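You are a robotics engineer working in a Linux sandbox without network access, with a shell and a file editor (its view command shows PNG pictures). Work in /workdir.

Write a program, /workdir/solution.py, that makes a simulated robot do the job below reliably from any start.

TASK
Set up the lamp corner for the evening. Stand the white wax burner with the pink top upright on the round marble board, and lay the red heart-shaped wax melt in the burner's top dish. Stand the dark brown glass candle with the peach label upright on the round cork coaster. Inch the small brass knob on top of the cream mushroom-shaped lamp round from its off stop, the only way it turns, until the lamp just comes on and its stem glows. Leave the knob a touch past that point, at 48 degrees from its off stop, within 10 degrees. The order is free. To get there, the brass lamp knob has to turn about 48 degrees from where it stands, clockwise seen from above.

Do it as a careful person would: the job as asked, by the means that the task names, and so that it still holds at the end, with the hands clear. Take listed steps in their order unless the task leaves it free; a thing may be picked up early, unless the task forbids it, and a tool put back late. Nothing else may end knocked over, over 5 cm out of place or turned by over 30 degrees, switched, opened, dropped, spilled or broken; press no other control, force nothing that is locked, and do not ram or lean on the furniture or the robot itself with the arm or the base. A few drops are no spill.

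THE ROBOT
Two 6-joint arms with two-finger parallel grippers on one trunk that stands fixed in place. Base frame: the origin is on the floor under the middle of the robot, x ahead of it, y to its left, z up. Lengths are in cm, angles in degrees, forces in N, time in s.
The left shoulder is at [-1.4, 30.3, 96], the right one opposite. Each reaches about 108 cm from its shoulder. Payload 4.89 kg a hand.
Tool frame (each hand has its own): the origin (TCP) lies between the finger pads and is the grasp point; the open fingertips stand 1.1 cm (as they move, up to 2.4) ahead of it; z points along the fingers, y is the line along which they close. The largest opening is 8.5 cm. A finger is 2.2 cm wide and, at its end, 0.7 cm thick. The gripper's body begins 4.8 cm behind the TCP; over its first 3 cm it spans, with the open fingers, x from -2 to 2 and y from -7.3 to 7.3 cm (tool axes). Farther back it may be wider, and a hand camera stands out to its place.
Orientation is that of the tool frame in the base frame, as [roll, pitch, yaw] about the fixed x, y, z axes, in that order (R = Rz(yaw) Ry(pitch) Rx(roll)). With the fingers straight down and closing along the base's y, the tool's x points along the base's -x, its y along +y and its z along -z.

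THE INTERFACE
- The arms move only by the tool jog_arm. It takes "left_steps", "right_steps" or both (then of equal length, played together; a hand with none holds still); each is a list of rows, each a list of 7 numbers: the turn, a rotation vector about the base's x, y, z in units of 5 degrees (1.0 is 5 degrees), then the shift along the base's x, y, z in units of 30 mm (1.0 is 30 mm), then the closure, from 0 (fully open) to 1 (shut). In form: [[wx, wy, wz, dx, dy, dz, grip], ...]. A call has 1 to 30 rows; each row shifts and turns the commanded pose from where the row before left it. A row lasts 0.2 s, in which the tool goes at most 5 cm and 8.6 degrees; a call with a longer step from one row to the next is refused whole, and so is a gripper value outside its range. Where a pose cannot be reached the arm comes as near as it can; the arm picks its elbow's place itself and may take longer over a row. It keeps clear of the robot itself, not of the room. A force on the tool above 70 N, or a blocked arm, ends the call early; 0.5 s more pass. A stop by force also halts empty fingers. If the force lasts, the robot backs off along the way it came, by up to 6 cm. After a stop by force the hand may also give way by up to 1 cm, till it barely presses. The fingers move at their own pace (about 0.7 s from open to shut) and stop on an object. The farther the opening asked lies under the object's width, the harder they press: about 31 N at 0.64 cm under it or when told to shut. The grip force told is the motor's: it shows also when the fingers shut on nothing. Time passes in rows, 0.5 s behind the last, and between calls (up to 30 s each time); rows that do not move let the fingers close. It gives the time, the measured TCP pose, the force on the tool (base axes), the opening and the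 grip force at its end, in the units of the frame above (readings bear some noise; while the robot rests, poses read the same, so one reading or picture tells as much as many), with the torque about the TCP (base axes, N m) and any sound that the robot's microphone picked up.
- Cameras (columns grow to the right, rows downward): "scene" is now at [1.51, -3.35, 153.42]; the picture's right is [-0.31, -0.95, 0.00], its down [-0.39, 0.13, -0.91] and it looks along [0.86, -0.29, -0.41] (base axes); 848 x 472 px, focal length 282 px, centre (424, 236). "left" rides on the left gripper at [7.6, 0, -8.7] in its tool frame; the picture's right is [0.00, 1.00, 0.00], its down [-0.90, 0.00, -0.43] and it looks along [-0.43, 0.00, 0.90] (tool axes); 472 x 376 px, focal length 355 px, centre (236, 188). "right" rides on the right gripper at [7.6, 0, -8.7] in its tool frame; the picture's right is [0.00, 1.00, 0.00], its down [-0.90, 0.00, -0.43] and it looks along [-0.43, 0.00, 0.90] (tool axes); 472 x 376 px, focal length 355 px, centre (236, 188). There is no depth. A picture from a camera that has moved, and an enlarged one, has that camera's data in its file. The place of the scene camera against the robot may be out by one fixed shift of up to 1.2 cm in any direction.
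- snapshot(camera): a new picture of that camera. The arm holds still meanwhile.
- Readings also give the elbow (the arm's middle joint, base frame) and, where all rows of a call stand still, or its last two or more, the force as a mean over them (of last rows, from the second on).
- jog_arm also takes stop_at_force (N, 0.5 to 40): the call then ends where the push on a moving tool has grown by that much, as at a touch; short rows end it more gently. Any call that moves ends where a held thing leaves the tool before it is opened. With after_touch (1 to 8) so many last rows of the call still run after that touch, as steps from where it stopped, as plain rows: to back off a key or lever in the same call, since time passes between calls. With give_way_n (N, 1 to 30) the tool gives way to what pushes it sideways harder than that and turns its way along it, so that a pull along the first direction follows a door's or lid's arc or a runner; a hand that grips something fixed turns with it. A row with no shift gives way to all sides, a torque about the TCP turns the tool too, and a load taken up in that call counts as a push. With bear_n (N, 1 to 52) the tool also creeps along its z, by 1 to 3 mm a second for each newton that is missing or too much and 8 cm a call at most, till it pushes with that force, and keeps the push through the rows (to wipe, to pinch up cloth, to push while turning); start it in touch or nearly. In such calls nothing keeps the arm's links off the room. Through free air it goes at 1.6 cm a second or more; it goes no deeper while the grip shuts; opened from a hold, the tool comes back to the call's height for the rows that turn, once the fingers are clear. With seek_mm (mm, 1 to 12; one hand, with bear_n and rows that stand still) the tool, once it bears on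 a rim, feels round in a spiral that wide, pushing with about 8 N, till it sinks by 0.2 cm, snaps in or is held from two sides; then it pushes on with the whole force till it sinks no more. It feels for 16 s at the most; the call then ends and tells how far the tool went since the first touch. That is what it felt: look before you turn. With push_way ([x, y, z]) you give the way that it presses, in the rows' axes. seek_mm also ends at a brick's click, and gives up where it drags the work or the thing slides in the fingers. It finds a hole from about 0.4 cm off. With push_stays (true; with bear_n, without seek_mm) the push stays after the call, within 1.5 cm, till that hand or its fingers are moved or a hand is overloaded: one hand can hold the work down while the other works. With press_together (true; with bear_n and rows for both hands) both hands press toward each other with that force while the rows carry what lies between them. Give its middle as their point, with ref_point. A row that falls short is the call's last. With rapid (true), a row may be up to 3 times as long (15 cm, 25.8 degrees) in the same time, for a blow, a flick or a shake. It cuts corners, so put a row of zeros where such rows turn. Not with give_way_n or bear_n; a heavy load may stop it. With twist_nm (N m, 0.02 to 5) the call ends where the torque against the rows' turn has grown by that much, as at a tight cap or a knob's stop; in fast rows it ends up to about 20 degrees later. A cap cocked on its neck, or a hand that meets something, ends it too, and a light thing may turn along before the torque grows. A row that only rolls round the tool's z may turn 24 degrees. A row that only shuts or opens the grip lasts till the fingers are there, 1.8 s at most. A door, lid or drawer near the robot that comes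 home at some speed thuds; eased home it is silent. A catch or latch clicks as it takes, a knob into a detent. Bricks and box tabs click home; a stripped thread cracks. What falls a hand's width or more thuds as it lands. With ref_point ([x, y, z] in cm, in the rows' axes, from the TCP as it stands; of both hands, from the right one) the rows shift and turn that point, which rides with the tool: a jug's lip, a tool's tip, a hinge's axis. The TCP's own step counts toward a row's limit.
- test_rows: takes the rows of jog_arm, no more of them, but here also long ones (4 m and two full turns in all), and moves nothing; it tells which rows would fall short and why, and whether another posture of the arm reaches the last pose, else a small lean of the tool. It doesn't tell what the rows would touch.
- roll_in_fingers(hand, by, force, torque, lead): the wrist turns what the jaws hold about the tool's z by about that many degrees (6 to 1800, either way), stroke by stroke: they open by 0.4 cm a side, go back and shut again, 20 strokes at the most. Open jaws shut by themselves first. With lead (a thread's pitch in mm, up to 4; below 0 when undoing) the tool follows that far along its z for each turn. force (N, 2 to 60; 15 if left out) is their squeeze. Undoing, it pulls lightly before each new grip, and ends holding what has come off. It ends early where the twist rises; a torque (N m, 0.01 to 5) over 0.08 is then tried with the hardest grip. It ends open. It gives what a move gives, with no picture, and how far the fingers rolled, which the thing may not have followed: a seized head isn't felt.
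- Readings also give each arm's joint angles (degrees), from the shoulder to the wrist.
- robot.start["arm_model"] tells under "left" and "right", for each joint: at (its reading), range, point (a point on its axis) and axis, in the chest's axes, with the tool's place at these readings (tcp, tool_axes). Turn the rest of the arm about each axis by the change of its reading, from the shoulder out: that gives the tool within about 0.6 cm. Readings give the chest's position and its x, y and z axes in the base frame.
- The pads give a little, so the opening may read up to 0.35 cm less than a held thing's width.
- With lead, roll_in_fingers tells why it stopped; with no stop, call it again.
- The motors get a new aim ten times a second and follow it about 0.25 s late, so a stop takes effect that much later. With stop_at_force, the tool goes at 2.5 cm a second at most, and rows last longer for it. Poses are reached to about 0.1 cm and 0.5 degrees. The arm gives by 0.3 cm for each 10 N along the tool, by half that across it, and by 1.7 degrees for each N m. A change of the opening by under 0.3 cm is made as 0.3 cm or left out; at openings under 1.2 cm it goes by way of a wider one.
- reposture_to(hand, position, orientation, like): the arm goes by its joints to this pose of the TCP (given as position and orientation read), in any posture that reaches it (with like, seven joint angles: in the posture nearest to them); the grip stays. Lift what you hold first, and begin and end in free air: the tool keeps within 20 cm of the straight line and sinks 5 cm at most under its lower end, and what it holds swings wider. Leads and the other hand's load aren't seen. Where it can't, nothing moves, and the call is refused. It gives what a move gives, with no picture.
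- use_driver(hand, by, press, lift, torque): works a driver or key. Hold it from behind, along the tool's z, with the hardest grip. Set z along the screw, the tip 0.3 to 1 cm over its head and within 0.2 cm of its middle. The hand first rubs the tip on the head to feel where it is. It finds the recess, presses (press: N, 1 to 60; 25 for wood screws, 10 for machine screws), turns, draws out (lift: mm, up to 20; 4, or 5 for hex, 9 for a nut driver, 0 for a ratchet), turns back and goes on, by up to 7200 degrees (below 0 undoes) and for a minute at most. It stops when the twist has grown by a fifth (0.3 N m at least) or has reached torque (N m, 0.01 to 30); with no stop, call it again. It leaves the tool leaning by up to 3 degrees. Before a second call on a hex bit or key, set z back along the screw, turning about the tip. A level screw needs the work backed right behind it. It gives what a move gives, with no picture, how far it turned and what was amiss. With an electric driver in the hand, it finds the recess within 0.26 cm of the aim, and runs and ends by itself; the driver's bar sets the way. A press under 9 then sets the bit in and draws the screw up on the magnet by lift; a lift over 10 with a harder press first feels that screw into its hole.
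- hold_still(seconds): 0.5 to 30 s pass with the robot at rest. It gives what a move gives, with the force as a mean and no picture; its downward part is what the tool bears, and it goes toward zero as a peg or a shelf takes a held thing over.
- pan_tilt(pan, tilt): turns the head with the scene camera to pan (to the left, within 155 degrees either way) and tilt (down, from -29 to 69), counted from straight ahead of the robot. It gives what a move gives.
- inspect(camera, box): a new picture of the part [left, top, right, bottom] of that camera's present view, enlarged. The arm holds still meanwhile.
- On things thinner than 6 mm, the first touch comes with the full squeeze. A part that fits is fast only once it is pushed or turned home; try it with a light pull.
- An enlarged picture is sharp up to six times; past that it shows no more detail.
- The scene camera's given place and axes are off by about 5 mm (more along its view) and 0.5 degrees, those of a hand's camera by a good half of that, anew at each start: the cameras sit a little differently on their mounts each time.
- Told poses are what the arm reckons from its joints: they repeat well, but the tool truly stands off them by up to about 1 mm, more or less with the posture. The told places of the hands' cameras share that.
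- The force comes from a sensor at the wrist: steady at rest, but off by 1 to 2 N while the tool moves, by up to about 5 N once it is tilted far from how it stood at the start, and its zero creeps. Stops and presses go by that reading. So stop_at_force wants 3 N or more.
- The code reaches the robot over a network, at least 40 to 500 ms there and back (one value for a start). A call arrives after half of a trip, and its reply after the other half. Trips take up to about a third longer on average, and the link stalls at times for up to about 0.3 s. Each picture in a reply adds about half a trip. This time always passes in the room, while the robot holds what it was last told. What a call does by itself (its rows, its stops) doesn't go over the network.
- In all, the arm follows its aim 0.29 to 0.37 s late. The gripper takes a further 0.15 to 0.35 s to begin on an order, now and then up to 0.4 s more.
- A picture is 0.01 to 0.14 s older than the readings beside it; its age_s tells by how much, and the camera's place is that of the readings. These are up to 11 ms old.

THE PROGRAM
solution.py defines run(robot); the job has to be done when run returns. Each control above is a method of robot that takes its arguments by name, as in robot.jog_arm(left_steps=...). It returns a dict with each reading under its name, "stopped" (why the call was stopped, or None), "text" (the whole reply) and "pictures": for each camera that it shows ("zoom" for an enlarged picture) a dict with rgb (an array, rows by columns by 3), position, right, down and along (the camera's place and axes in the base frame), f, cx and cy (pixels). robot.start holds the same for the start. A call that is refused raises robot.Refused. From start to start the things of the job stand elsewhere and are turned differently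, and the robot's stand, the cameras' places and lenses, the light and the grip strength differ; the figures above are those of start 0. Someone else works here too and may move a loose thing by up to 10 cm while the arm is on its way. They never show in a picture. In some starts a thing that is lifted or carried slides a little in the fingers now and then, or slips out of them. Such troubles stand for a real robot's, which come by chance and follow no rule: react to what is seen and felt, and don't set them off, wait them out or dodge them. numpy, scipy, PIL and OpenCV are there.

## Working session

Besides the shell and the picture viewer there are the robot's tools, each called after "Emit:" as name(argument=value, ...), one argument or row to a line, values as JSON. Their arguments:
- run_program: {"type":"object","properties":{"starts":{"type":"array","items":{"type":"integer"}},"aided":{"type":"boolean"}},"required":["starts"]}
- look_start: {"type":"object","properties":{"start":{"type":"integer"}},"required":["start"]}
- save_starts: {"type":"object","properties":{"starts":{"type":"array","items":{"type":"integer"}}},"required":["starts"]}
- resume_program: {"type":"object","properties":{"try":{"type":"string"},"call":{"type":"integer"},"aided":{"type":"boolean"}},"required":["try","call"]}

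Start 0 reads:
time: 0.0
left_position: [38.34, 5.73, 133.31]
left_orientation: [-180.0, 0.0, 180.0]
left_force: [0.0, 0.0, 0.0]
left_ft_torque: [0.0, 0.0, 0.0]
left_opening: 8.51
left_grasp_force: 0.0
left_joint angles: [32.3, 3.3, 0.0, 57.6, 60.9, 90.0, 32.3]
left_elbow: [7.71, 40.11, 138.39]
right_position: [34.55, -32.47, 133.29]
right_orientation: [-180.0, 0.0, -180.0]
right_force: [0.0, 0.0, 0.0]
right_ft_torque: [0.0, 0.0, 0.0]
right_opening: 8.51
right_grasp_force: 0.1
right_joint angles: [-8.0, -21.5, 0.0, 77.4, 56.0, 90.0, -8.0]
right_elbow: [-9.29, -39.1, 135.6]
chest position: [0.01, 0.0, 96.0]
chest axes: [[1.0, 0.0, 0.0], [0.0, 1.0, 0.0], [0.0, 0.0, 1.0]]
head pan, tilt: [-18.3, 24.4]
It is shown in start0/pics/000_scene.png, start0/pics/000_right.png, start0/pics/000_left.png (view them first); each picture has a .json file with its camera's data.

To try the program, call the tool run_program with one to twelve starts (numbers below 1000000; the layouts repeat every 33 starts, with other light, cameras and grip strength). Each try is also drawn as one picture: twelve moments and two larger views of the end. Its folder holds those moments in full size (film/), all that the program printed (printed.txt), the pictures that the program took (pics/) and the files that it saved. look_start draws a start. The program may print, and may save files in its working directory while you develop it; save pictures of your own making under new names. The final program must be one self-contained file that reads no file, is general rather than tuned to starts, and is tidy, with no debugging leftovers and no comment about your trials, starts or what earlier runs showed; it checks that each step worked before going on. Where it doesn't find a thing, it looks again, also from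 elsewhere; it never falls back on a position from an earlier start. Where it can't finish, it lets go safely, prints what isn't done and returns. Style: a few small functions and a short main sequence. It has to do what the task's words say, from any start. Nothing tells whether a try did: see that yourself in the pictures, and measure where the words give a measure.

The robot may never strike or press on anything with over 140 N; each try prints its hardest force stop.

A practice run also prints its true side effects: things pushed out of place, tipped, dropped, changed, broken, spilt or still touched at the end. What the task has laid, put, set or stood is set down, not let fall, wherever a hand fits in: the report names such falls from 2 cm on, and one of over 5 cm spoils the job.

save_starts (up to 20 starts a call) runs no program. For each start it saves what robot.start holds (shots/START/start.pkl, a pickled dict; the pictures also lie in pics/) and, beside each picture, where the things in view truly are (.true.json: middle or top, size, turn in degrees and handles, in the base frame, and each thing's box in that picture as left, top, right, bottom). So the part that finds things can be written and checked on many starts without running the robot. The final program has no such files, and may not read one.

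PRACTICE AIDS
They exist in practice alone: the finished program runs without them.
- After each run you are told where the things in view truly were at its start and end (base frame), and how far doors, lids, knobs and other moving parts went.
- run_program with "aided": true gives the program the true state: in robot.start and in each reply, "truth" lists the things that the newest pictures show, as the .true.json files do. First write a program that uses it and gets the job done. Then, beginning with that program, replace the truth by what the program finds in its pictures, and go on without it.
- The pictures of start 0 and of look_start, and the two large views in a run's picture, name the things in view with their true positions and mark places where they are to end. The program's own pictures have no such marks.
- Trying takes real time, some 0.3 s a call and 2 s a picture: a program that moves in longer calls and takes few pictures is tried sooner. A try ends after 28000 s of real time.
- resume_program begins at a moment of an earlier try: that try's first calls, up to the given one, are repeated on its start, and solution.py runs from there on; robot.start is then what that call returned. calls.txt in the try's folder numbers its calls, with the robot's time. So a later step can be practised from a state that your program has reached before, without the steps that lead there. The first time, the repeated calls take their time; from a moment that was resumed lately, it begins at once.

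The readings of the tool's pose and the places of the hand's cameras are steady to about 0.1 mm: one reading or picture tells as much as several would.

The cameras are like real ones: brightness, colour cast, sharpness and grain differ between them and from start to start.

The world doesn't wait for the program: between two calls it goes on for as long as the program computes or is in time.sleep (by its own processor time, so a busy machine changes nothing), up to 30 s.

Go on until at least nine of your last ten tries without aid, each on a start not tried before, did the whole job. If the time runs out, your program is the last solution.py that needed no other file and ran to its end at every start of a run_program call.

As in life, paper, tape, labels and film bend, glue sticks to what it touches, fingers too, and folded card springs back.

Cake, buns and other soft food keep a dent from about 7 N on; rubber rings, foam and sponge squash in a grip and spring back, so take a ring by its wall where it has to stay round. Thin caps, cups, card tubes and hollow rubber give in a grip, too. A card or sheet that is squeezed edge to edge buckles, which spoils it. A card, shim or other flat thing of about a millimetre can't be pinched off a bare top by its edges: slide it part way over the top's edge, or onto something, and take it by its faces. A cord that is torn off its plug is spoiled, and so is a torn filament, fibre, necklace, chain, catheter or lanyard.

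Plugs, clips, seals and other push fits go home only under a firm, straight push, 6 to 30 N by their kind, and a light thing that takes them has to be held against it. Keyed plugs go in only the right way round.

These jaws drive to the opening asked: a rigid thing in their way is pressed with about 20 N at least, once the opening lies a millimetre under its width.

```bash
cd /workdir; ls -laR . | head -50; cat start0/pics/*.json; nproc; python3 -c "import cv2, scipy, numpy; print(cv2.__version__, scipy.__version__, numpy.__version__)"
```

```text
.:
total 16
drwxr-xr-x  4 agent agent 4096 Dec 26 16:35 .
drwxr-xr-x 22 root  root  4096 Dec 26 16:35 ..
drwxr-xr-x  2 agent agent 4096 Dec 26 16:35 pics
drwxr-xr-x  3 agent agent 4096 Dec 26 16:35 start0

./pics:
total 8
drwxr-xr-x 2 agent agent 4096 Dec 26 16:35 .
drwxr-xr-x 4 agent agent 4096 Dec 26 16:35 ..

./start0:
total 12
drwxr-xr-x 3 agent agent 4096 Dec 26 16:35 .
drwxr-xr-x 4 agent agent 4096 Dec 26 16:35 ..
drwxr-xr-x 2 agent agent 4096 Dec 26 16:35 pics

./start0/pics:
total 1044
drwxr-xr-x 2 agent agent   4096 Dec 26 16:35 .
drwxr-xr-x 3 agent agent   4096 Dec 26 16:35 ..
-rw-r--r-- 1 agent agent    192 Jan  1  1970 000_left.json
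-rw-r--r-- 1 agent agent 187952 Jan  1  1970 000_left.png
-rw-r--r-- 1 agent agent    194 Jan  1  1970 000_right.json
-rw-r--r-- 1 agent agent 198465 Jan  1  1970 000_right.png
-rw-r--r-- 1 agent agent    193 Jan  1  1970 000_scene.json
-rw-r--r-- 1 agent agent 656067 Jan  1  1970 000_scene.png
{"position": [30.65, 5.73, 142.1], "right": [0.0015, 1.0, 0.0004], "down": [0.9024, -0.0015, 0.4308], "along": [0.4308, -0.0002, -0.9024], "f": 355.2, "cx": 236.0, "cy": 188.0, "age_s": 0.065}{"position": [26.88, -32.49, 141.87], "right": [0.0012, 1.0, 0.0007], "down": [0.9027, -0.0014, 0.4305], "along": [0.4305, 0.0002, -0.9027], "f": 355.2, "cx": 236.0, "cy": 188.0, "age_s": 0.091}{"position": [1.51, -3.35, 153.42], "right": [-0.314, -0.9494, 0.0], "down": [-0.3916, 0.1295, -0.911], "along": [0.8649, -0.286, -0.4124], "f": 282.4, "cx": 424.0, "cy": 236.0, "age_s": 0.089}2
4.12.0 1.16.1 2.3.5
```

View /workdir/start0/pics/000_scene.png

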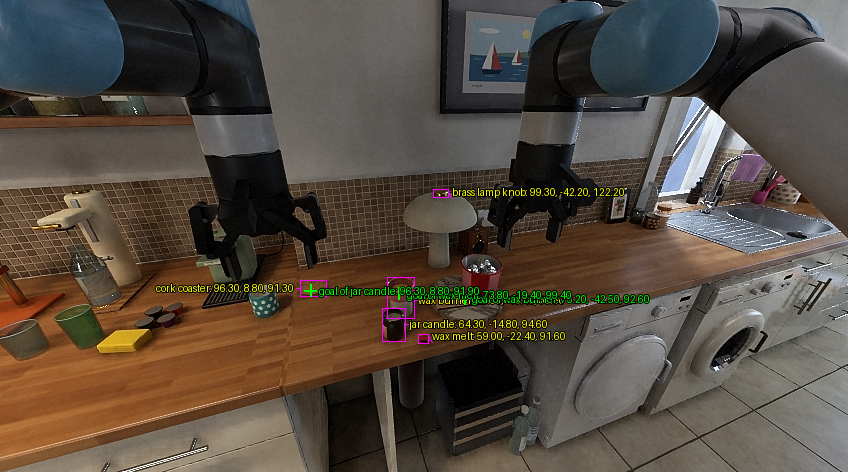

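View /workdir/start0/pics/000_right.png

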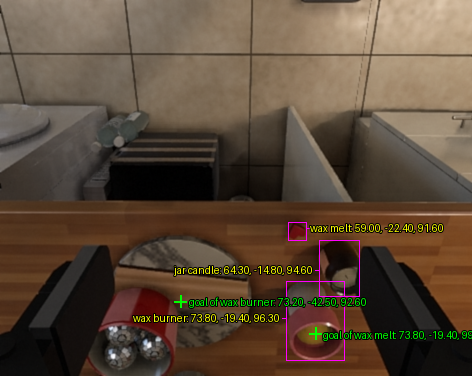

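View /workdir/start0/pics/000_left.png

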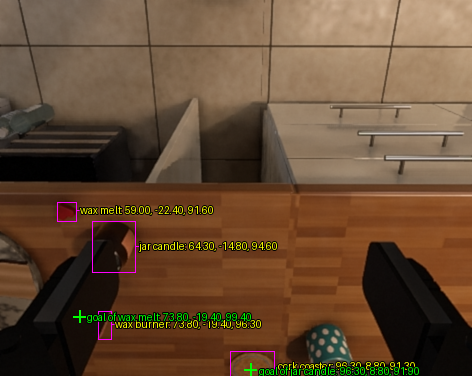

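Emit:
save_starts(
  starts=[0,1,2,3,4,5,6,7,8,9,10,11,12,13,14,15,16,17,18,19],
)

```text
shots/0: start.pkl, pics/000_scene.true.json, pics/000_right.true.json, pics/000_left.true.json
shots/1: start.pkl, pics/000_scene.true.json, pics/000_right.true.json, pics/000_left.true.json
shots/2: start.pkl, pics/000_scene.true.json, pics/000_right.true.json, pics/000_left.true.json
shots/3: start.pkl, pics/000_scene.true.json, pics/000_right.true.json, pics/000_left.true.json
shots/4: start.pkl, pics/000_scene.true.json, pics/000_right.true.json, pics/000_left.true.json
shots/5: start.pkl, pics/000_scene.true.json, pics/000_right.true.json, pics/000_left.true.json
shots/6: start.pkl, pics/000_scene.true.json, pics/000_right.true.json, pics/000_left.true.json
shots/7: start.pkl, pics/000_scene.true.json, pics/000_right.true.json, pics/000_left.true.json
shots/8: start.pkl, pics/000_scene.true.json, pics/000_right.true.json, pics/000_left.true.json
shots/9: start.pkl, pics/000_scene.true.json, pics/000_right.true.json, pics/000_left.true.json
shots/10: start.pkl, pics/000_scene.true.json, pics/000_right.true.json, pics/000_left.true.json
shots/11: start.pkl, pics/000_scene.true.json, pics/000_right.true.json, pics/000_left.true.json
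shots/12: start.pkl, pics/000_scene.true.json, pics/000_right.true.json, pics/000_left.true.json
shots/13: start.pkl, pics/000_scene.true.json, pics/000_right.true.json, pics/000_left.true.json
shots/14: start.pkl, pics/000_scene.true.json, pics/000_right.true.json, pics/000_left.true.json
shots/15: start.pkl, pics/000_scene.true.json, pics/000_right.true.json, pics/000_left.true.json
shots/16: start.pkl, pics/000_scene.true.json, pics/000_right.true.json, pics/000_left.true.json
shots/17: start.pkl, pics/000_scene.true.json, pics/000_right.true.json, pics/000_left.true.json
shots/18: start.pkl, pics/000_scene.true.json, pics/000_right.true.json, pics/000_left.true.json
shots/19: start.pkl, pics/000_scene.true.json, pics/000_right.true.json, pics/000_left.true.json
```

```bash
cd /workdir; cat shots/0/pics/000_scene.true.json; echo; python3 -c "
import pickle
s=pickle.load(open('shots/0/start.pkl','rb'))
for k,v in s.items():
    if k=='pictures':
        for c,p in v.items(): print(c,{a:(b if a!='rgb' else b.shape) for a,b in p.items()})
    else: print(k,':',v)
"; ls shots/0/pics
```

```text
{"time_s": 0.0, "things": [{"name": "wax burner", "centre": [73.8, -19.4, 96.3], "size": [8.6, 8.5, 10.5], "yaw": 86.0, "tilt": 0, "foot_top_z": [91.0, 101.5], "box": [387, 277, 414, 318]}, {"name": "marble board", "top": [73.2, -42.5, 92.6], "size": [16.0, 16.0], "yaw": -180.0}, {"name": "wax melt", "centre": [59.0, -22.4, 91.6], "size": [3.0, 2.9, 1.2], "yaw": -69.0, "tilt": 0, "foot_top_z": [91.0, 92.2], "box": [418, 334, 428, 343]}, {"name": "wax burner dish", "top": [73.8, -19.4, 99.4], "size": [4.8, 4.8], "yaw": 86.0}, {"name": "jar candle", "centre": [64.3, -14.8, 94.6], "size": [6.4, 6.4, 7.2], "yaw": 93.0, "tilt": 0, "foot_top_z": [91.0, 98.2], "box": [382, 308, 405, 341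]}, {"name": "cork coaster", "centre": [96.3, 8.8, 91.3], "size": [9.2, 9.2, 0.6], "yaw": -1.0, "tilt": 0, "foot_top_z": [91.0, 91.6], "box": [300, 280, 326, 296]}, {"name": "brass lamp knob", "centre": [99.3, -42.2, 122.2], "handles": [[99.3, -42.2, 122.3]], "moves": "turns", "axis": [0.0, 0.0, -1.0], "pivot": [99.3, -42.2, 121.4], "now": 0.0, "shut_open": [0.0, 90.0], "box": [433, 189, 448, 197]}]}
stopped : None
text : time: 0.0
left_position: [38.34, 5.73, 133.31]
left_orientation: [-180.0, 0.0, 180.0]
left_force: [0.0, 0.0, 0.0]
left_ft_torque: [0.0, 0.0, 0.0]
left_opening: 8.51
left_grasp_force: 0.0
left_joint angles: [32.3, 3.3, 0.0, 57.6, 60.9, 90.0, 32.3]
left_elbow: [7.71, 40.11, 138.39]
right_position: [34.55, -32.47, 133.29]
right_orientation: [-180.0, 0.0, -180.0]
right_force: [0.0, 0.0, 0.0]
right_ft_torque: [0.0, 0.0, 0.0]
right_opening: 8.51
right_grasp_force: 0.1
right_joint angles: [-8.0, -21.5, 0.0, 77.4, 56.0, 90.0, -8.0]
right_elbow: [-9.29, -39.1, 135.6]
chest position: [0.01, 0.0, 96.0]
chest axes: [[1.0, 0.0, 0.0], [0.0, 1.0, 0.0], [0.0, 0.0, 1.0]]
head pan, tilt: [-18.3, 24.4]
time : 0.0
left_position : [38.34, 5.73, 133.31]
left_orientation : [-180.0, 0.0, 180.0]
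left_force : [0.0, 0.0, 0.0]
left_ft_torque : [0.0, 0.0, 0.0]
left_opening : 8.51
left_grasp_force : 0.0
left_joint angles : [32.3, 3.3, 0.0, 57.6, 60.9, 90.0, 32.3]
left_elbow : [7.71, 40.11, 138.39]
right_position : [34.55, -32.47, 133.29]
right_orientation : [-180.0, 0.0, -180.0]
right_force : [0.0, 0.0, 0.0]
right_ft_torque : [0.0, 0.0, 0.0]
right_opening : 8.51
right_grasp_force : 0.1
right_joint angles : [-8.0, -21.5, 0.0, 77.4, 56.0, 90.0, -8.0]
right_elbow : [-9.29, -39.1, 135.6]
chest position : [0.01, 0.0, 96.0]
chest axes : [[1.0, 0.0, 0.0], [0.0, 1.0, 0.0], [0.0, 0.0, 1.0]]
head pan, tilt : [-18.3, 24.4]
scene {'position': array([  1.51,  -3.35, 153.42]), 'right': array([-0.314 , -0.9494,  0.    ]), 'down': array([-0.3916,  0.1295, -0.911 ]), 'along': array([ 0.8649, -0.286 , -0.4124]), 'f': 282.4, 'cx': 424.0, 'cy': 236.0, 'age_s': 0.089, 'rgb': (472, 848, 3)}
right {'position': array([ 26.88, -32.49, 141.87]), 'right': array([1.2e-03, 1.0e+00, 7.0e-04]), 'down': array([ 0.9027, -0.0014,  0.4305]), 'along': array([ 4.305e-01,  2.000e-04, -9.027e-01]), 'f': 355.2, 'cx': 236.0, 'cy': 188.0, 'age_s': 0.091, 'rgb': (376, 472, 3)}
left {'position': array([ 30.65,   5.73, 142.1 ]), 'right': array([1.5e-03, 1.0e+00, 4.0e-04]), 'down': array([ 0.9024, -0.0015,  0.4308]), 'along': array([ 4.308e-01, -2.000e-04, -9.024e-01]), 'f': 355.2, 'cx': 236.0, 'cy': 188.0, 'age_s': 0.065, 'rgb': (376, 472, 3)}
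arm_model : {'left': {'at': [32.26, 3.31, 0.0, 57.56, 60.91, 90.0, 32.25], 'range': [[-170.0, 170.0], [-95.0, 112.0], [0.0, 0.0], [2.0, 164.0], [-66.0, 273.0], [-170.0, 170.0], [-175.0, 175.0]], 'point': [[6.0, 42.0, 0.0], [-1.37, 30.33, 0.0], [-1.37, 30.33, 0.0], [7.7, 40.1, 42.43], [36.66, 21.82, 61.51], [29.88, 11.08, 61.51], [38.34, 5.74, 51.51]], 'axis': [[0.0, 0.0, -1.0], [0.5338, 0.8456, 0.0], [0.0, 0.0, 0.0], [0.5338, 0.8456, 0.0], [-0.5338, -0.8456, 0.0], [0.8456, -0.5338, 0.0005], [-0.0004, 0.0003, 1.0]], 'slides': [False, False, False, False, False, False, False], 'tcp': [38.35, 5.73, 37.31], 'tool_axes': [[-1.0, 0.0002, -0.0004], [0.0002, 1.0, -0.0003], [0.0004, -0.0003, -1.0]]}, 'right': {'at': [-8.01, -21.45, 0.0, 77.42, 55.97, 90.0, -8.03], 'range': [[-170.0, 170.0], [-95.0, 112.0], [0.0, 0.0], [2.0, 164.0], [-66.0, 273.0], [-170.0, 170.0], [-175.0, 175.0]], 'point': [[6.0, -42.0, 0.0], [7.92, -28.33, 0.0], [7.92, -28.33, 0.0], [-9.29, -39.14, 39.56], [22.87, -43.67, 61.5], [24.64, -31.09, 61.5], [34.55, -32.49, 51.5]], 'axis': [[0.0, 0.0, 1.0], [0.1393, 0.9902, 0.0], [0.0, 0.0, 0.0], [0.1393, 0.9902, 0.0], [-0.1393, -0.9902, 0.0], [-0.9902, 0.1393, -0.0001], [0.0001, -0.0001, -1.0]], 'slides': [False, False, False, False, False, False, False], 'tcp': [34.55, -32.49, 37.29], 'tool_axes': [[-1.0, -0.0003, -0.0001], [-0.0003, 1.0, -0.0001], [0.0001, -0.0001, -1.0]]}}
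000_left.json
000_left.png
000_left.true.json
000_right.json
000_right.png
000_right.true.json
000_scene.json
000_scene.png
000_scene.true.json
```

```bash
cd /workdir; cat > tab.py <<'E'
import json,pickle,sys,glob,os
for i in sorted(int(x) for x in os.listdir('shots')):
    T={}
    for c in ('scene','left','right'):
        for t in json.load(open(f'shots/{i}/pics/000_{c}.true.json'))['things']: T[t['name']]=t
    s=pickle.load(open(f'shots/{i}/start.pkl','rb'))
    def g(n):
        t=T.get(n)
        if not t: return 'NONE'
        return str(t.get('centre',t.get('top')))+str(t.get('size',''))+str(t.get('yaw',''))
    print(i,'chest',s['chest position'],'pt',s['head pan, tilt'],'L',s['left_position'],'R',s['right_position'], s['pictures']['scene']['position'],s['pictures']['scene']['f'],s['pictures']['left']['f'])
    for n in ['wax burner','marble board','wax melt','jar candle','cork coaster','brass lamp knob']: print('    ',n,g(n))
E
python3 tab.py
```

```text
0 chest [0.01, 0.0, 96.0] pt [-18.3, 24.4] L [38.34, 5.73, 133.31] R [34.55, -32.47, 133.29] [  1.51  -3.35 153.42] 282.4 355.2
     wax burner [73.8, -19.4, 96.3][8.6, 8.5, 10.5]86.0
     marble board [73.2, -42.5, 92.6][16.0, 16.0]-180.0
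     wax melt [59.0, -22.4, 91.6][3.0, 2.9, 1.2]-69.0
     jar candle [64.3, -14.8, 94.6][6.4, 6.4, 7.2]93.0
     cork coaster [96.3, 8.8, 91.3][9.2, 9.2, 0.6]-1.0
     brass lamp knob [99.3, -42.2, 122.2]
1 chest [0.01, -0.01, 95.99] pt [-1.2, 25.0] L [38.66, 2.96, 133.34] R [30.83, -23.58, 139.14] [  2.02  -0.23 153.3 ] 335.7 355.2
     wax burner [83.1, -19.1, 96.3][8.6, 8.5, 10.5]-34.0
     marble board [73.2, -42.5, 92.6][16.0, 16.0]-180.0
     wax melt [66.2, -16.4, 91.6][3.0, 2.9, 1.2]50.0
     jar candle [77.3, 8.5, 94.6][6.4, 6.4, 7.2]56.0
     cork coaster [80.7, -3.8, 91.3][9.2, 9.2, 0.6]14.0
     brass lamp knob [99.3, -42.2, 122.2]
2 chest [-0.0, 0.01, 96.0] pt [-13.4, 31.2] L [37.86, 8.51, 137.19] R [31.79, -22.25, 133.31] [  1.44  -2.4  152.16] 367.6 355.2
     wax burner [73.1, -10.4, 96.3][8.6, 8.5, 10.5]23.0
     marble board [73.2, -42.5, 92.6][16.0, 16.0]180.0
     wax melt [66.3, -19.3, 91.6][3.0, 2.9, 1.2]-82.0
     jar candle [60.2, -10.9, 94.6][6.4, 6.4, 7.2]77.0
     cork coaster [86.6, -8.1, 91.3][9.2, 9.2, 0.6]156.0
     brass lamp knob [99.3, -42.2, 122.2]
3 chest [0.01, -0.0, 95.99] pt [3.0, 32.7] L [37.48, 10.14, 133.35] R [31.77, -22.26, 136.93] [  1.62   0.53 151.91] 376.6 355.2
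     wax burner [86.9, -3.6, 96.3][8.6, 8.5, 10.5]-5.0
     marble board [73.2, -37.5, 92.6][16.0, 16.0]180.0
     wax melt [74.7, -1.7, 91.6][3.0, 2.9, 1.2]93.0
     jar candle [79.0, -14.1, 94.6][6.4, 6.4, 7.2]171.0
     cork coaster [68.4, 9.3, 91.3][9.2, 9.2, 0.6]-137.0
     brass lamp knob [99.3, -37.2, 122.2]
4 chest [0.0, 0.01, 95.99] pt [-17.2, 36.2] L [37.16, 11.29, 133.31] R [34.45, -17.86, 133.32] [  0.94  -2.95 151.29] 350.7 355.2
     wax burner [97.0, 0.4, 96.3][8.6, 8.5, 10.5]167.0
     marble board [78.2, -37.5, 92.6][16.0, 16.0]180.0
     wax melt [87.9, -17.9, 91.6][3.0, 2.9, 1.2]75.0
     jar candle [71.8, 14.3, 94.6][6.4, 6.4, 7.2]-21.0
     cork coaster [80.7, -5.9, 91.3][9.2, 9.2, 0.6]141.0
     brass lamp knob NONE
5 chest [0.0, -0.02, 95.99] pt [-11.3, 26.9] L [37.59, 9.67, 133.33] R [33.4, -19.78, 133.25] [  1.73  -2.06 152.95] 386.2 355.2
     wax burner [78.8, -16.4, 96.3][8.6, 8.5, 10.5]145.0
     marble board [73.2, -42.5, 92.6][16.0, 16.0]180.0
     wax melt [61.5, -1.2, 91.6][3.0, 2.9, 1.2]-149.0
     jar candle [64.2, -13.7, 94.6][6.4, 6.4, 7.2]-53.0
     cork coaster [70.3, 9.9, 91.3][9.2, 9.2, 0.6]-112.0
     brass lamp knob [99.3, -42.2, 122.2]
6 chest [0.02, 0.01, 96.0] pt [-27.5, 28.1] L [38.48, 5.21, 138.19] R [33.56, -19.54, 136.22] [  0.7   -4.85 152.73] 336.1 355.2
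     wax burner [87.7, -17.0, 96.3][8.6, 8.5, 10.5]59.0
     marble board [73.2, -42.5, 92.6][16.0, 16.0]-180.0
     wax melt [66.9, -22.6, 91.6][3.0, 2.9, 1.2]-172.0
     jar candle [62.6, 7.0, 94.6][6.4, 6.4, 7.2]102.0
     cork coaster [87.4, 4.9, 91.3][9.2, 9.2, 0.6]27.0
     brass lamp knob NONE
7 chest [0.01, 0.0, 95.99] pt [-5.4, 29.7] L [38.45, 5.02, 133.33] R [32.32, -21.45, 133.25] [  1.76  -0.97 152.44] 357.3 355.2
     wax burner [77.7, -21.3, 96.3][8.6, 8.5, 10.5]-71.0
     marble board [73.2, -42.5, 92.6][16.0, 16.0]180.0
     wax melt [64.6, 0.1, 91.6][3.0, 2.9, 1.2]114.0
     jar candle [59.2, 8.3, 94.6][6.4, 6.4, 7.2]103.0
     cork coaster [62.7, -14.8, 91.3][9.2, 9.2, 0.6]119.0
     brass lamp knob [99.3, -42.2, 122.2]
8 chest [0.01, 0.01, 96.0] pt [-10.7, 29.7] L [38.01, 7.49, 133.35] R [33.02, -20.44, 133.31] [  1.63  -1.93 152.45] 382.0 355.2
     wax burner [78.2, -14.5, 96.3][8.6, 8.5, 10.5]-116.0
     marble board [78.2, -42.5, 92.6][16.0, 16.0]180.0
     wax melt [63.5, -11.5, 91.6][3.0, 2.9, 1.2]92.0
     jar candle [70.3, 8.2, 94.6][6.4, 6.4, 7.2]-94.0
     cork coaster [86.4, 4.7, 91.3][9.2, 9.2, 0.6]-133.0
     brass lamp knob [104.3, -42.2, 122.2]
9 chest [-0.0, -0.0, 96.01] pt [0.0, 31.0] L [38.34, 5.88, 136.27] R [33.78, -19.16, 133.32] [1.730e+00 1.000e-02 1.522e+02] 388.8 355.2
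     wax burner [74.7, -11.8, 96.3][8.6, 8.5, 10.5]-157.0
     marble board [78.2, -42.5, 92.6][16.0, 16.0]180.0
     wax melt [74.2, -2.1, 91.6][3.0, 2.9, 1.2]-22.0
     jar candle [65.1, 3.8, 94.6][6.4, 6.4, 7.2]17.0
     cork coaster [97.2, 4.2, 91.3][9.2, 9.2, 0.6]-39.0
     brass lamp knob NONE
10 chest [0.01, -0.01, 96.0] pt [-30.0, 39.8] L [38.43, 5.25, 136.78] R [31.18, -23.04, 137.31] [ -0.2   -4.85 150.67] 308.2 355.2
     wax burner [75.1, -18.6, 96.3][8.6, 8.5, 10.5]22.0
     marble board [73.2, -47.5, 92.6][16.0, 16.0]180.0
     wax melt [65.5, -27.0, 91.6][3.0, 2.9, 1.2]-153.0
     jar candle [64.6, -7.5, 94.6][6.4, 6.4, 7.2]74.0
     cork coaster [87.9, -16.0, 91.3][9.2, 9.2, 0.6]162.0
     brass lamp knob NONE
11 chest [-0.0, 0.02, 96.02] pt [-25.3, 32.7] L [38.45, 5.26, 133.3] R [36.82, -29.9, 133.27] [  0.66  -4.37 151.89] 281.5 355.2
     wax burner [79.1, -14.9, 96.3][8.6, 8.5, 10.5]-30.0
     marble board [73.2, -37.5, 92.6][16.0, 16.0]-180.0
     wax melt [65.7, -14.6, 91.6][3.0, 2.9, 1.2]35.0
     jar candle [59.5, 7.1, 94.6][6.4, 6.4, 7.2]105.0
     cork coaster [77.0, 7.0, 91.3][9.2, 9.2, 0.6]-65.0
     brass lamp knob [99.3, -37.2, 122.2]
12 chest [-0.02, -0.0, 96.01] pt [-23.1, 38.5] L [38.73, 3.37, 133.37] R [31.9, -21.92, 135.79] [  0.43  -3.84 150.88] 300.6 355.2
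     wax burner [87.1, -17.6, 96.3][8.6, 8.5, 10.5]-146.0
     marble board [73.2, -42.5, 92.6][16.0, 16.0]180.0
     wax melt [69.2, -24.6, 91.6][3.0, 2.9, 1.2]-160.0
     jar candle [61.3, 4.3, 94.6][6.4, 6.4, 7.2]-50.0
     cork coaster [88.0, -0.4, 91.3][9.2, 9.2, 0.6]-75.0
     brass lamp knob [99.3, -42.2, 122.2]
13 chest [-0.02, -0.01, 95.99] pt [-23.0, 26.5] L [37.23, 10.93, 137.54] R [33.87, -18.94, 135.75] [  1.12  -4.12 153.03] 366.0 355.2
     wax burner [90.8, -3.7, 96.3][8.6, 8.5, 10.5]22.0
     marble board [78.2, -42.5, 92.6][16.0, 16.0]180.0
     wax melt [65.7, -15.8, 91.6][3.0, 2.9, 1.2]-90.0
     jar candle [66.5, 10.9, 94.6][6.4, 6.4, 7.2]38.0
     cork coaster [76.4, -3.4, 91.3][9.2, 9.2, 0.6]7.0
     brass lamp knob [104.3, -42.2, 122.2]
14 chest [-0.0, -0.0, 96.0] pt [-2.1, 38.4] L [37.86, 8.77, 133.25] R [31.37, -22.84, 135.8] [  1.22  -0.35 150.89] 354.7 355.2
     wax burner [82.1, -12.5, 96.3][8.6, 8.5, 10.5]49.0
     marble board [73.2, -37.5, 92.6][16.0, 16.0]180.0
     wax melt [70.2, -4.5, 91.6][3.0, 2.9, 1.2]-178.0
     jar candle [62.0, 5.3, 94.6][6.4, 6.4, 7.2]-146.0
     cork coaster [79.1, 14.8, 91.3][9.2, 9.2, 0.6]128.0
     brass lamp knob [99.3, -37.2, 122.2]
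15 chest [-0.01, 0.01, 96.0] pt [-8.0, 24.9] L [38.45, 5.18, 135.68] R [36.25, -30.61, 133.31] [  1.92  -1.47 153.32] 318.4 355.2
     wax burner [89.1, -21.7, 96.3][8.6, 8.5, 10.5]146.0
     marble board [73.2, -47.5, 92.6][16.0, 16.0]-180.0
     wax melt [63.5, -14.9, 91.6][3.0, 2.9, 1.2]113.0
     jar candle [79.9, 1.8, 94.6][6.4, 6.4, 7.2]143.0
     cork coaster [96.9, -3.7, 91.3][9.2, 9.2, 0.6]18.0
     brass lamp knob [99.3, -47.2, 122.2]
16 chest [-0.01, 0.0, 96.01] pt [-3.3, 30.0] L [38.08, 7.38, 135.9] R [32.44, -21.3, 133.29] [  1.77  -0.6  152.39] 361.7 355.2
     wax burner [61.4, -15.4, 96.3][8.6, 8.5, 10.5]174.0
     marble board [73.2, -37.5, 92.6][16.0, 16.0]180.0
     wax melt [84.1, -16.8, 91.6][3.0, 2.9, 1.2]-98.0
     jar candle [69.8, 14.1, 94.6][6.4, 6.4, 7.2]-20.0
     cork coaster [64.0, 0.0, 91.3][9.2, 9.2, 0.6]30.0
     brass lamp knob [99.3, -37.2, 122.2]
17 chest [-0.01, -0.02, 96.0] pt [-10.2, 27.7] L [38.77, 1.76, 133.31] R [35.42, -31.52, 136.68] [  1.74  -1.85 152.81] 291.2 355.2
     wax burner [75.9, -20.2, 96.3][8.6, 8.5, 10.5]41.0
     marble board [73.2, -47.5, 92.6][16.0, 16.0]180.0
     wax melt [58.2, -24.9, 91.6][3.0, 2.9, 1.2]-70.0
     jar candle [62.5, -2.0, 94.6][6.4, 6.4, 7.2]-50.0
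     cork coaster [61.7, -16.0, 91.3][9.2, 9.2, 0.6]-180.0
     brass lamp knob [99.3, -47.2, 122.2]
18 chest [-0.02, 0.01, 96.0] pt [-12.6, 28.4] L [37.45, 10.23, 133.34] R [38.1, -28.29, 133.27] [  1.62  -2.29 152.67] 305.3 355.2
     wax burner [61.2, -1.9, 96.3][8.6, 8.5, 10.5]-106.0
     marble board [73.2, -42.5, 92.6][16.0, 16.0]180.0
     wax melt [61.8, -23.6, 91.6][3.0, 2.9, 1.2]-177.0
     jar candle [71.8, 11.6, 94.6][6.4, 6.4, 7.2]-102.0
     cork coaster [93.0, -19.3, 91.3][9.2, 9.2, 0.6]86.0
     brass lamp knob [99.3, -42.2, 122.2]
19 chest [0.02, 0.0, 96.0] pt [3.1, 29.4] L [38.11, 7.28, 133.32] R [33.04, -20.37, 133.27] [  1.8    0.57 152.49] 286.3 355.2
     wax burner [79.0, -8.1, 96.3][8.6, 8.5, 10.5]-17.0
     marble board [73.2, -42.5, 92.6][16.0, 16.0]180.0
     wax melt [66.0, -21.8, 91.6][3.0, 2.9, 1.2]53.0
     jar candle [73.0, 5.3, 94.6][6.4, 6.4, 7.2]26.0
     cork coaster [95.9, -4.5, 91.3][9.2, 9.2, 0.6]10.0
     brass lamp knob NONE
```

```bash
cd /workdir; mkdir -p my; python3 -c "
from PIL import Image
import pickle
for g in range(5):
    im=Image.new('RGB',(848*2,472*2))
    for k in range(4):
        s=pickle.load(open(f'shots/{g*4+k}/start.pkl','rb'))
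        im.paste(Image.fromarray(s['pictures']['scene']['rgb']),((k%2)*848,(k//2)*472))
    im.save(f'my/sc{g}.png')
"
```

```text
(no output)
```

View /workdir/my/sc0.png

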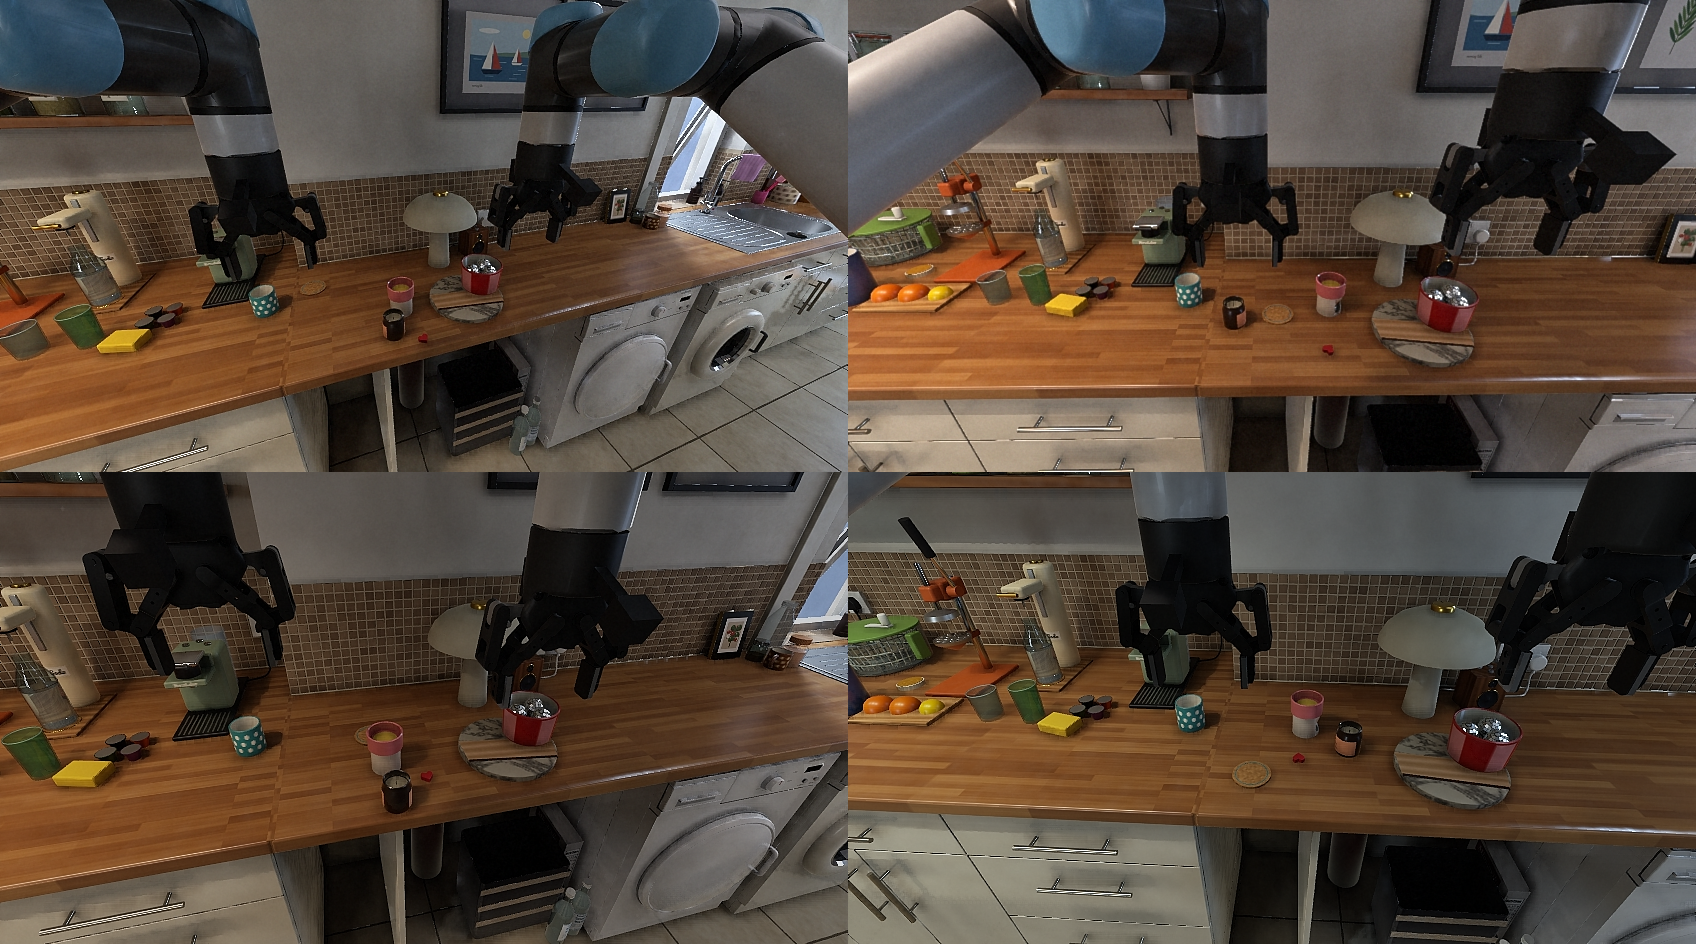

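View /workdir/my/sc1.png

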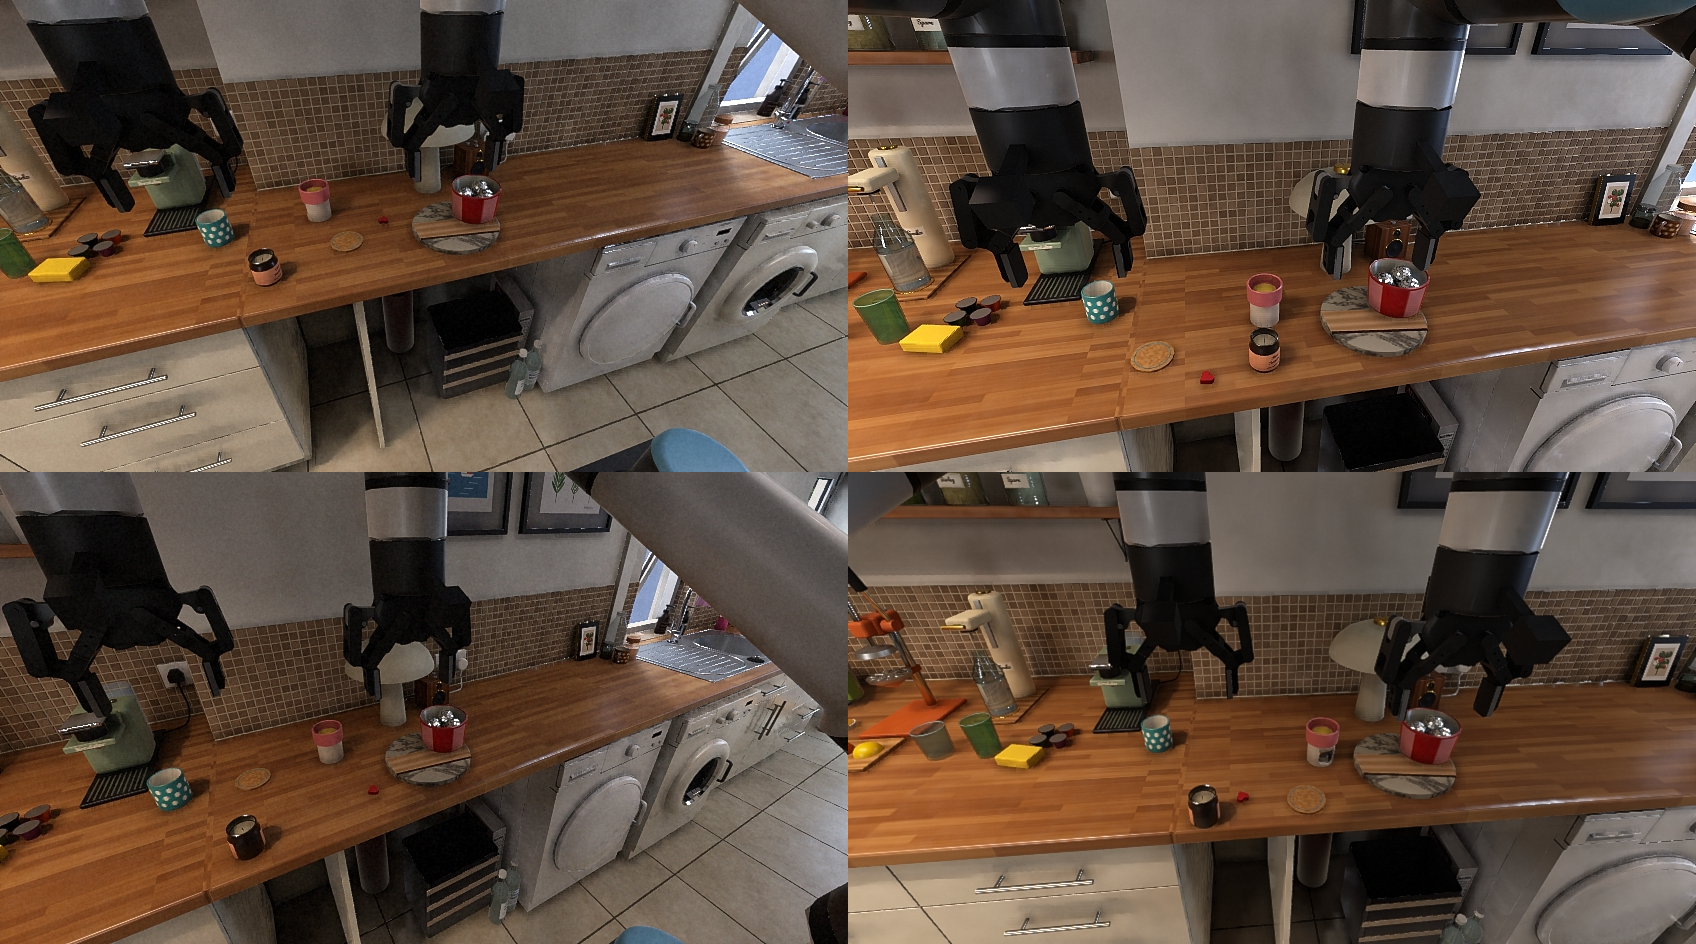

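```bash
cd /workdir; cat > solution.py <<'E'
import numpy as np
from PIL import Image
def proj(p, X):
    d=np.array(X)-p['position']; z=d@p['along']
    return p['cx']+p['f']*(d@p['right'])/z, p['cy']+p['f']*(d@p['down'])/z, z
def run(robot):
    s=robot.start
    print(s['truth'])
    T={t['name']:t for t in s['truth']}
    p=s['pictures']['scene']
    for n,t in T.items():
        c=t.get('centre',t.get('top'))
        u,v,z=proj(p,c)
        h=45 if n in('marble board',) else 30
        r=robot.inspect(camera='scene',box=[int(u-h*1.4),int(v-h),int(u+h*1.4),int(v+h)])
        z=r['pictures']['zoom']
        print(n,{k:(v if k!='rgb' else v.shape) for k,v in z.items()}, list(r.keys()))
    r=robot.inspect(camera='scene',box=[390,180,520,330])
    print(r['text'])
    r=robot.jog_arm(right_steps=[[0,0,0,1,0,0,0]]*5)
    print(r['text'], r['pictures'].keys())
    r=robot.test_rows(right_steps=[[0,0,0,15,-3,-3,0]])
    print(r['text'], r.keys())
    r=robot.test_rows(right_steps=[[0,0,0,20,-3,-3,0]])
    print(r['text'], r.keys())
    r=robot.pan_tilt(pan=-10,tilt=35)
    print(r['text'], r['pictures'].keys())
E
```

```text
(no output)
```

Emit:
run_program(
  starts=[0],
  aided=true,
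)

```text
start 0: the program ran to its end; ended at 4 s after 12 calls; force stops 0; side effects: none; picture: runs/002_start0/film.png
truly, at the start (base frame, cm): wax burner middle [73.8, -19.4, 96.3], turned 86.0 degrees; marble board top [73.2, -42.5, 92.6], turned -180.0 degrees; wax melt middle [59.0, -22.4, 91.6], turned -69.0 degrees; wax burner dish top [73.8, -19.4, 99.4], turned 86.0 degrees; jar candle middle [64.3, -14.8, 94.6], turned 93.0 degrees; cork coaster middle [96.3, 8.8, 91.3], turned -1.0 degrees; brass lamp knob middle [99.3, -42.2, 122.2], turned to 0.0 degrees (shut 0.0, open 90.0)
truly, at the end (base frame, cm): wax burner middle [73.8, -19.4, 96.3], turned 86.0 degrees; marble board top [73.2, -42.5, 92.6], turned -180.0 degrees; wax melt middle [59.0, -22.4, 91.6], turned -69.0 degrees; wax burner dish top [73.8, -19.4, 99.4], turned 86.0 degrees; jar candle middle [64.3, -14.8, 94.6], turned 93.0 degrees; cork coaster middle [96.3, 8.8, 91.3], turned -1.0 degrees; brass lamp knob middle [99.3, -42.2, 122.2], turned to 0.0 degrees (shut 0.0, open 90.0)
truly, parts that move: brass lamp knob turns from 0 (shut) to 90 (open) degrees: 0 at the start, 0 to 0 on the way, 0 at the end
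 times; it has an f, cx and cy of its own', 'truth', 'pictures']
brass lamp knob {'position': array([  1.51,  -3.35, 153.42]), 'right': array([-0.314 , -0.9494,  0.    ]), 'down': array([-0.3916,  0.1295, -0.911 ]), 'along': array([ 0.8649, -0.286 , -0.4124]), 'f': 2221.3, 'cx': 298.1, 'cy': 542.8, 'age_s': 0.068, 'rgb': (472, 848, 3)} ['stopped', 'text', '7.87 times; it has an f, cx and cy of its own', 'truth', 'pictures']
3.15 times; it has an f, cx and cy of its own
time: 2.7
left_position: [38.32, 5.74, 133.32]
left_orientation: [-180.0, 0.0, 180.0]
left_force: [0.1, -0.1, -0.2]
left_ft_torque: [0.02, 0.0, -0.02]
left_opening: 8.51
left_grasp_force: 0.0
left_joint angles: [32.3, 3.3, 0.0, 57.6, 60.9, 90.0, 32.3]
left_elbow: [7.71, 40.11, 138.39]
right_position: [49.55, -32.51, 133.27]
right_orientation: [-180.0, -0.1, -180.0]
right_force: [-0.3, -0.5, -0.6]
right_ft_torque: [0.07, -0.08, -0.01]
right_opening: 8.51
right_grasp_force: 0.1
right_joint angles: [-5.2, -2.3, 0.0, 63.3, 60.9, 90.0, -5.2]
right_elbow: [4.41, -41.11, 138.49]
right joints allow a turn about the tool's z of: [180.0, -170.0]
chest position: [0.01, 0.0, 96.0]
chest axes: [[1.0, 0.0001, 0.0001], [-0.0001, 1.0, 0.0], [-0.0001, 0.0, 1.0]]
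head pan, tilt: [-18.3, 24.4] dict_keys([])
right hand would fall short: row 1 (row 1: joint 3 at its end (1 is at the shoulder); short by 18.5 cm and 0.0 degrees; no clear posture reaches the last pose from here) dict_keys(['stopped', 'text', 'right hand would fall short', 'truth', 'pictures'])
right hand would fall short: row 1 (row 1: joint 3 at its end (1 is at the shoulder); short by 35.2 cm and 0.0 degrees; no clear posture reaches the last pose from here) dict_keys(['stopped', 'text', 'right hand would fall short', 'truth', 'pictures'])
time: 4.1
left_position: [38.34, 5.74, 133.31]
left_orientation: [-180.0, 0.0, 180.0]
left_force: [-0.2, 0.3, 0.0]
left_ft_torque: [-0.02, -0.04, -0.03]
left_opening: 8.51
left_grasp_force: 0.1
left_joint angles: [32.3, 3.3, 0.0, 57.6, 60.9, 90.0, 32.2]
left_elbow: [7.71, 40.11, 138.39]
right_position: [49.55, -32.5, 133.28]
right_orientation: [-180.0, 0.0, -180.0]
right_force: [-0.3, -0.6, -0.4]
right_ft_torque: [0.07, -0.07, 0.02]
right_opening: 8.51
right_grasp_force: 0.1
right_joint angles: [-5.2, -2.4, 0.0, 63.4, 61.0, 90.0, -5.2]
right_elbow: [4.29, -41.12, 138.52]
chest position: [0.01, 0.0, 96.0]
chest axes: [[1.0, 0.0, 0.0], [0.0, 1.0, 0.0], [0.0, 0.0, 1.0]]
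head pan, tilt: [-10.1, 35.0] dict_keys([])
```

```bash
cd /workdir; ls runs/002_start0 runs/002_start0/pics; cat runs/002_start0/calls.txt; head -c 3000 runs/002_start0/printed.txt; python3 -c "
from PIL import Image
import glob
fs=sorted(glob.glob('runs/002_start0/pics/*zoom*.png'))
im=Image.new('RGB',(848*2,472*4))
for k,f in enumerate(fs[:8]): im.paste(Image.open(f),((k%2)*848,(k//2)*472))
im.save('my/z.png')"
```

```text
runs/002_start0:
calls.txt
film
film.png
pics
printed.txt
solution.py

runs/002_start0/pics:
000_left.json
000_left.png
000_right.json
000_right.png
000_scene.json
000_scene.png
001_zoom.json
001_zoom.png
002_zoom.json
002_zoom.png
003_zoom.json
003_zoom.png
004_zoom.json
004_zoom.png
005_zoom.json
005_zoom.png
006_zoom.json
006_zoom.png
007_zoom.json
007_zoom.png
008_zoom.json
008_zoom.png
1 0.1 s inspect
2 0.3 s inspect
3 0.5 s inspect
4 0.6 s inspect
5 0.7 s inspect
6 0.8 s inspect
7 0.9 s inspect
8 1.0 s inspect
9 2.7 s jog_arm
10 2.8 s test_rows
11 2.9 s test_rows
12 4.1 s pan_tilt
[{'name': 'wax burner', 'centre': [73.8, -19.4, 96.3], 'size': [8.6, 8.5, 10.5], 'yaw': 86.0, 'tilt': 0, 'foot_top_z': [91.0, 101.5]}, {'name': 'marble board', 'top': [73.2, -42.5, 92.6], 'size': [16.0, 16.0], 'yaw': -180.0}, {'name': 'wax melt', 'centre': [59.0, -22.4, 91.6], 'size': [3.0, 2.9, 1.2], 'yaw': -69.0, 'tilt': 0, 'foot_top_z': [91.0, 92.2]}, {'name': 'wax burner dish', 'top': [73.8, -19.4, 99.4], 'size': [4.8, 4.8], 'yaw': 86.0}, {'name': 'jar candle', 'centre': [64.3, -14.8, 94.6], 'size': [6.4, 6.4, 7.2], 'yaw': 93.0, 'tilt': 0, 'foot_top_z': [91.0, 98.2]}, {'name': 'cork coaster', 'centre': [96.3, 8.8, 91.3], 'size': [9.2, 9.2, 0.6], 'yaw': -1.0, 'tilt': 0, 'foot_top_z': [91.0, 91.6]}, {'name': 'brass lamp knob', 'centre': [99.3, -42.2, 122.2], 'handles':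 [[99.3, -42.2, 122.3]], 'moves': 'turns', 'axis': [0.0, 0.0, -1.0], 'pivot': [99.3, -42.2, 121.4], 'now': 0.0, 'shut_open': [0.0, 90.0]}]
wax burner {'position': array([  1.51,  -3.35, 153.42]), 'right': array([-0.314 , -0.9494,  0.    ]), 'down': array([-0.3916,  0.1295, -0.911 ]), 'along': array([ 0.8649, -0.286 , -0.4124]), 'f': 2221.3, 'cx': 612.8, 'cy': -291.1, 'age_s': 0.093, 'rgb': (472, 848, 3)} ['stopped', 'text', '7.87 times; it has an f, cx and cy of its own', 'truth', 'pictures']
marble board {'position': array([  1.51,  -3.35, 153.42]), 'right': array([-0.314 , -0.9494,  0.    ]), 'down': array([-0.3916,  0.1295, -0.911 ]), 'along': array([ 0.8649, -0.286 , -0.4124]), 'f': 1480.9, 'cx': 203.7, 'cy': -94.4, 'age_s': 0.073, 'rgb': (472, 848, 3)} ['stopped', 'text', '5.24 times; it has an f, cx and cy of its own', 'truth', 'pictures']
wax melt {'position': array([  1.51,  -3.35, 153.42]), 'right': array([-0.314 , -0.9494,  0.    ]), 'down': array([-0.3916,  0.1295, -0.911 ]), 'along': array([ 0.8649, -0.286 , -0.4124]), 'f': 2221.3, 'cx': 424.0, 'cy': -621.5, 'age_s': 0.084, 'rgb': (472, 848, 3)} ['stopped', 'text', '7.87 times; it has an f, cx and cy of its own', 'truth', 'pictures']
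wax burner dish {'position': array([  1.51,  -3.35, 153.42]), 'right': array([-0.314 , -0.9494,  0.    ]), 'down': array([-0.3916,  0.1295, -0.911 ]), 'along': array([ 0.8649, -0.286 , -0.4124]), 'f': 2221.3, 'cx': 612.8, 'cy': -228.1, 'age_s': 0.074, 'rgb': (472, 848, 3)} ['stopped', 'text', '7.87 times; it has an f, cx and cy of its own', 'truth', 'pictures']
jar candle {'position': array([  1.51,  -3.35, 153.42]), 'right': array([-0.314 , -0.9494,  0.    ]), 'down': array([-0.3916,  0.1295, -0.911 ]), 'along': array([ 0.8649, -0.286 , -0.4124]), 'f': 2221.3, 'cx': 667.9, 'cy': -503.5, 'age_s': 0.071, 'rgb': (472, 848, 3)} ['stopped', 'text', '7.87 times; it has an f, cx and cy of its own', 'truth', 'pictures']
cork coaster {'position': array([  1.51,  -3.35, 153.42]), 'right': array([-0.314 , -0.9494,  0.    ]), 'down': array([-0.3916,  0.1295, -0.911 ]), 'along': array([ 0.8649, -0.286 , -0.4124]), 'f': 2221.3, 'cx': 1312.9, 'cy': -212.4, 'age_s': 0.081, 'rgb': (472, 848, 3)} ['stopped
```

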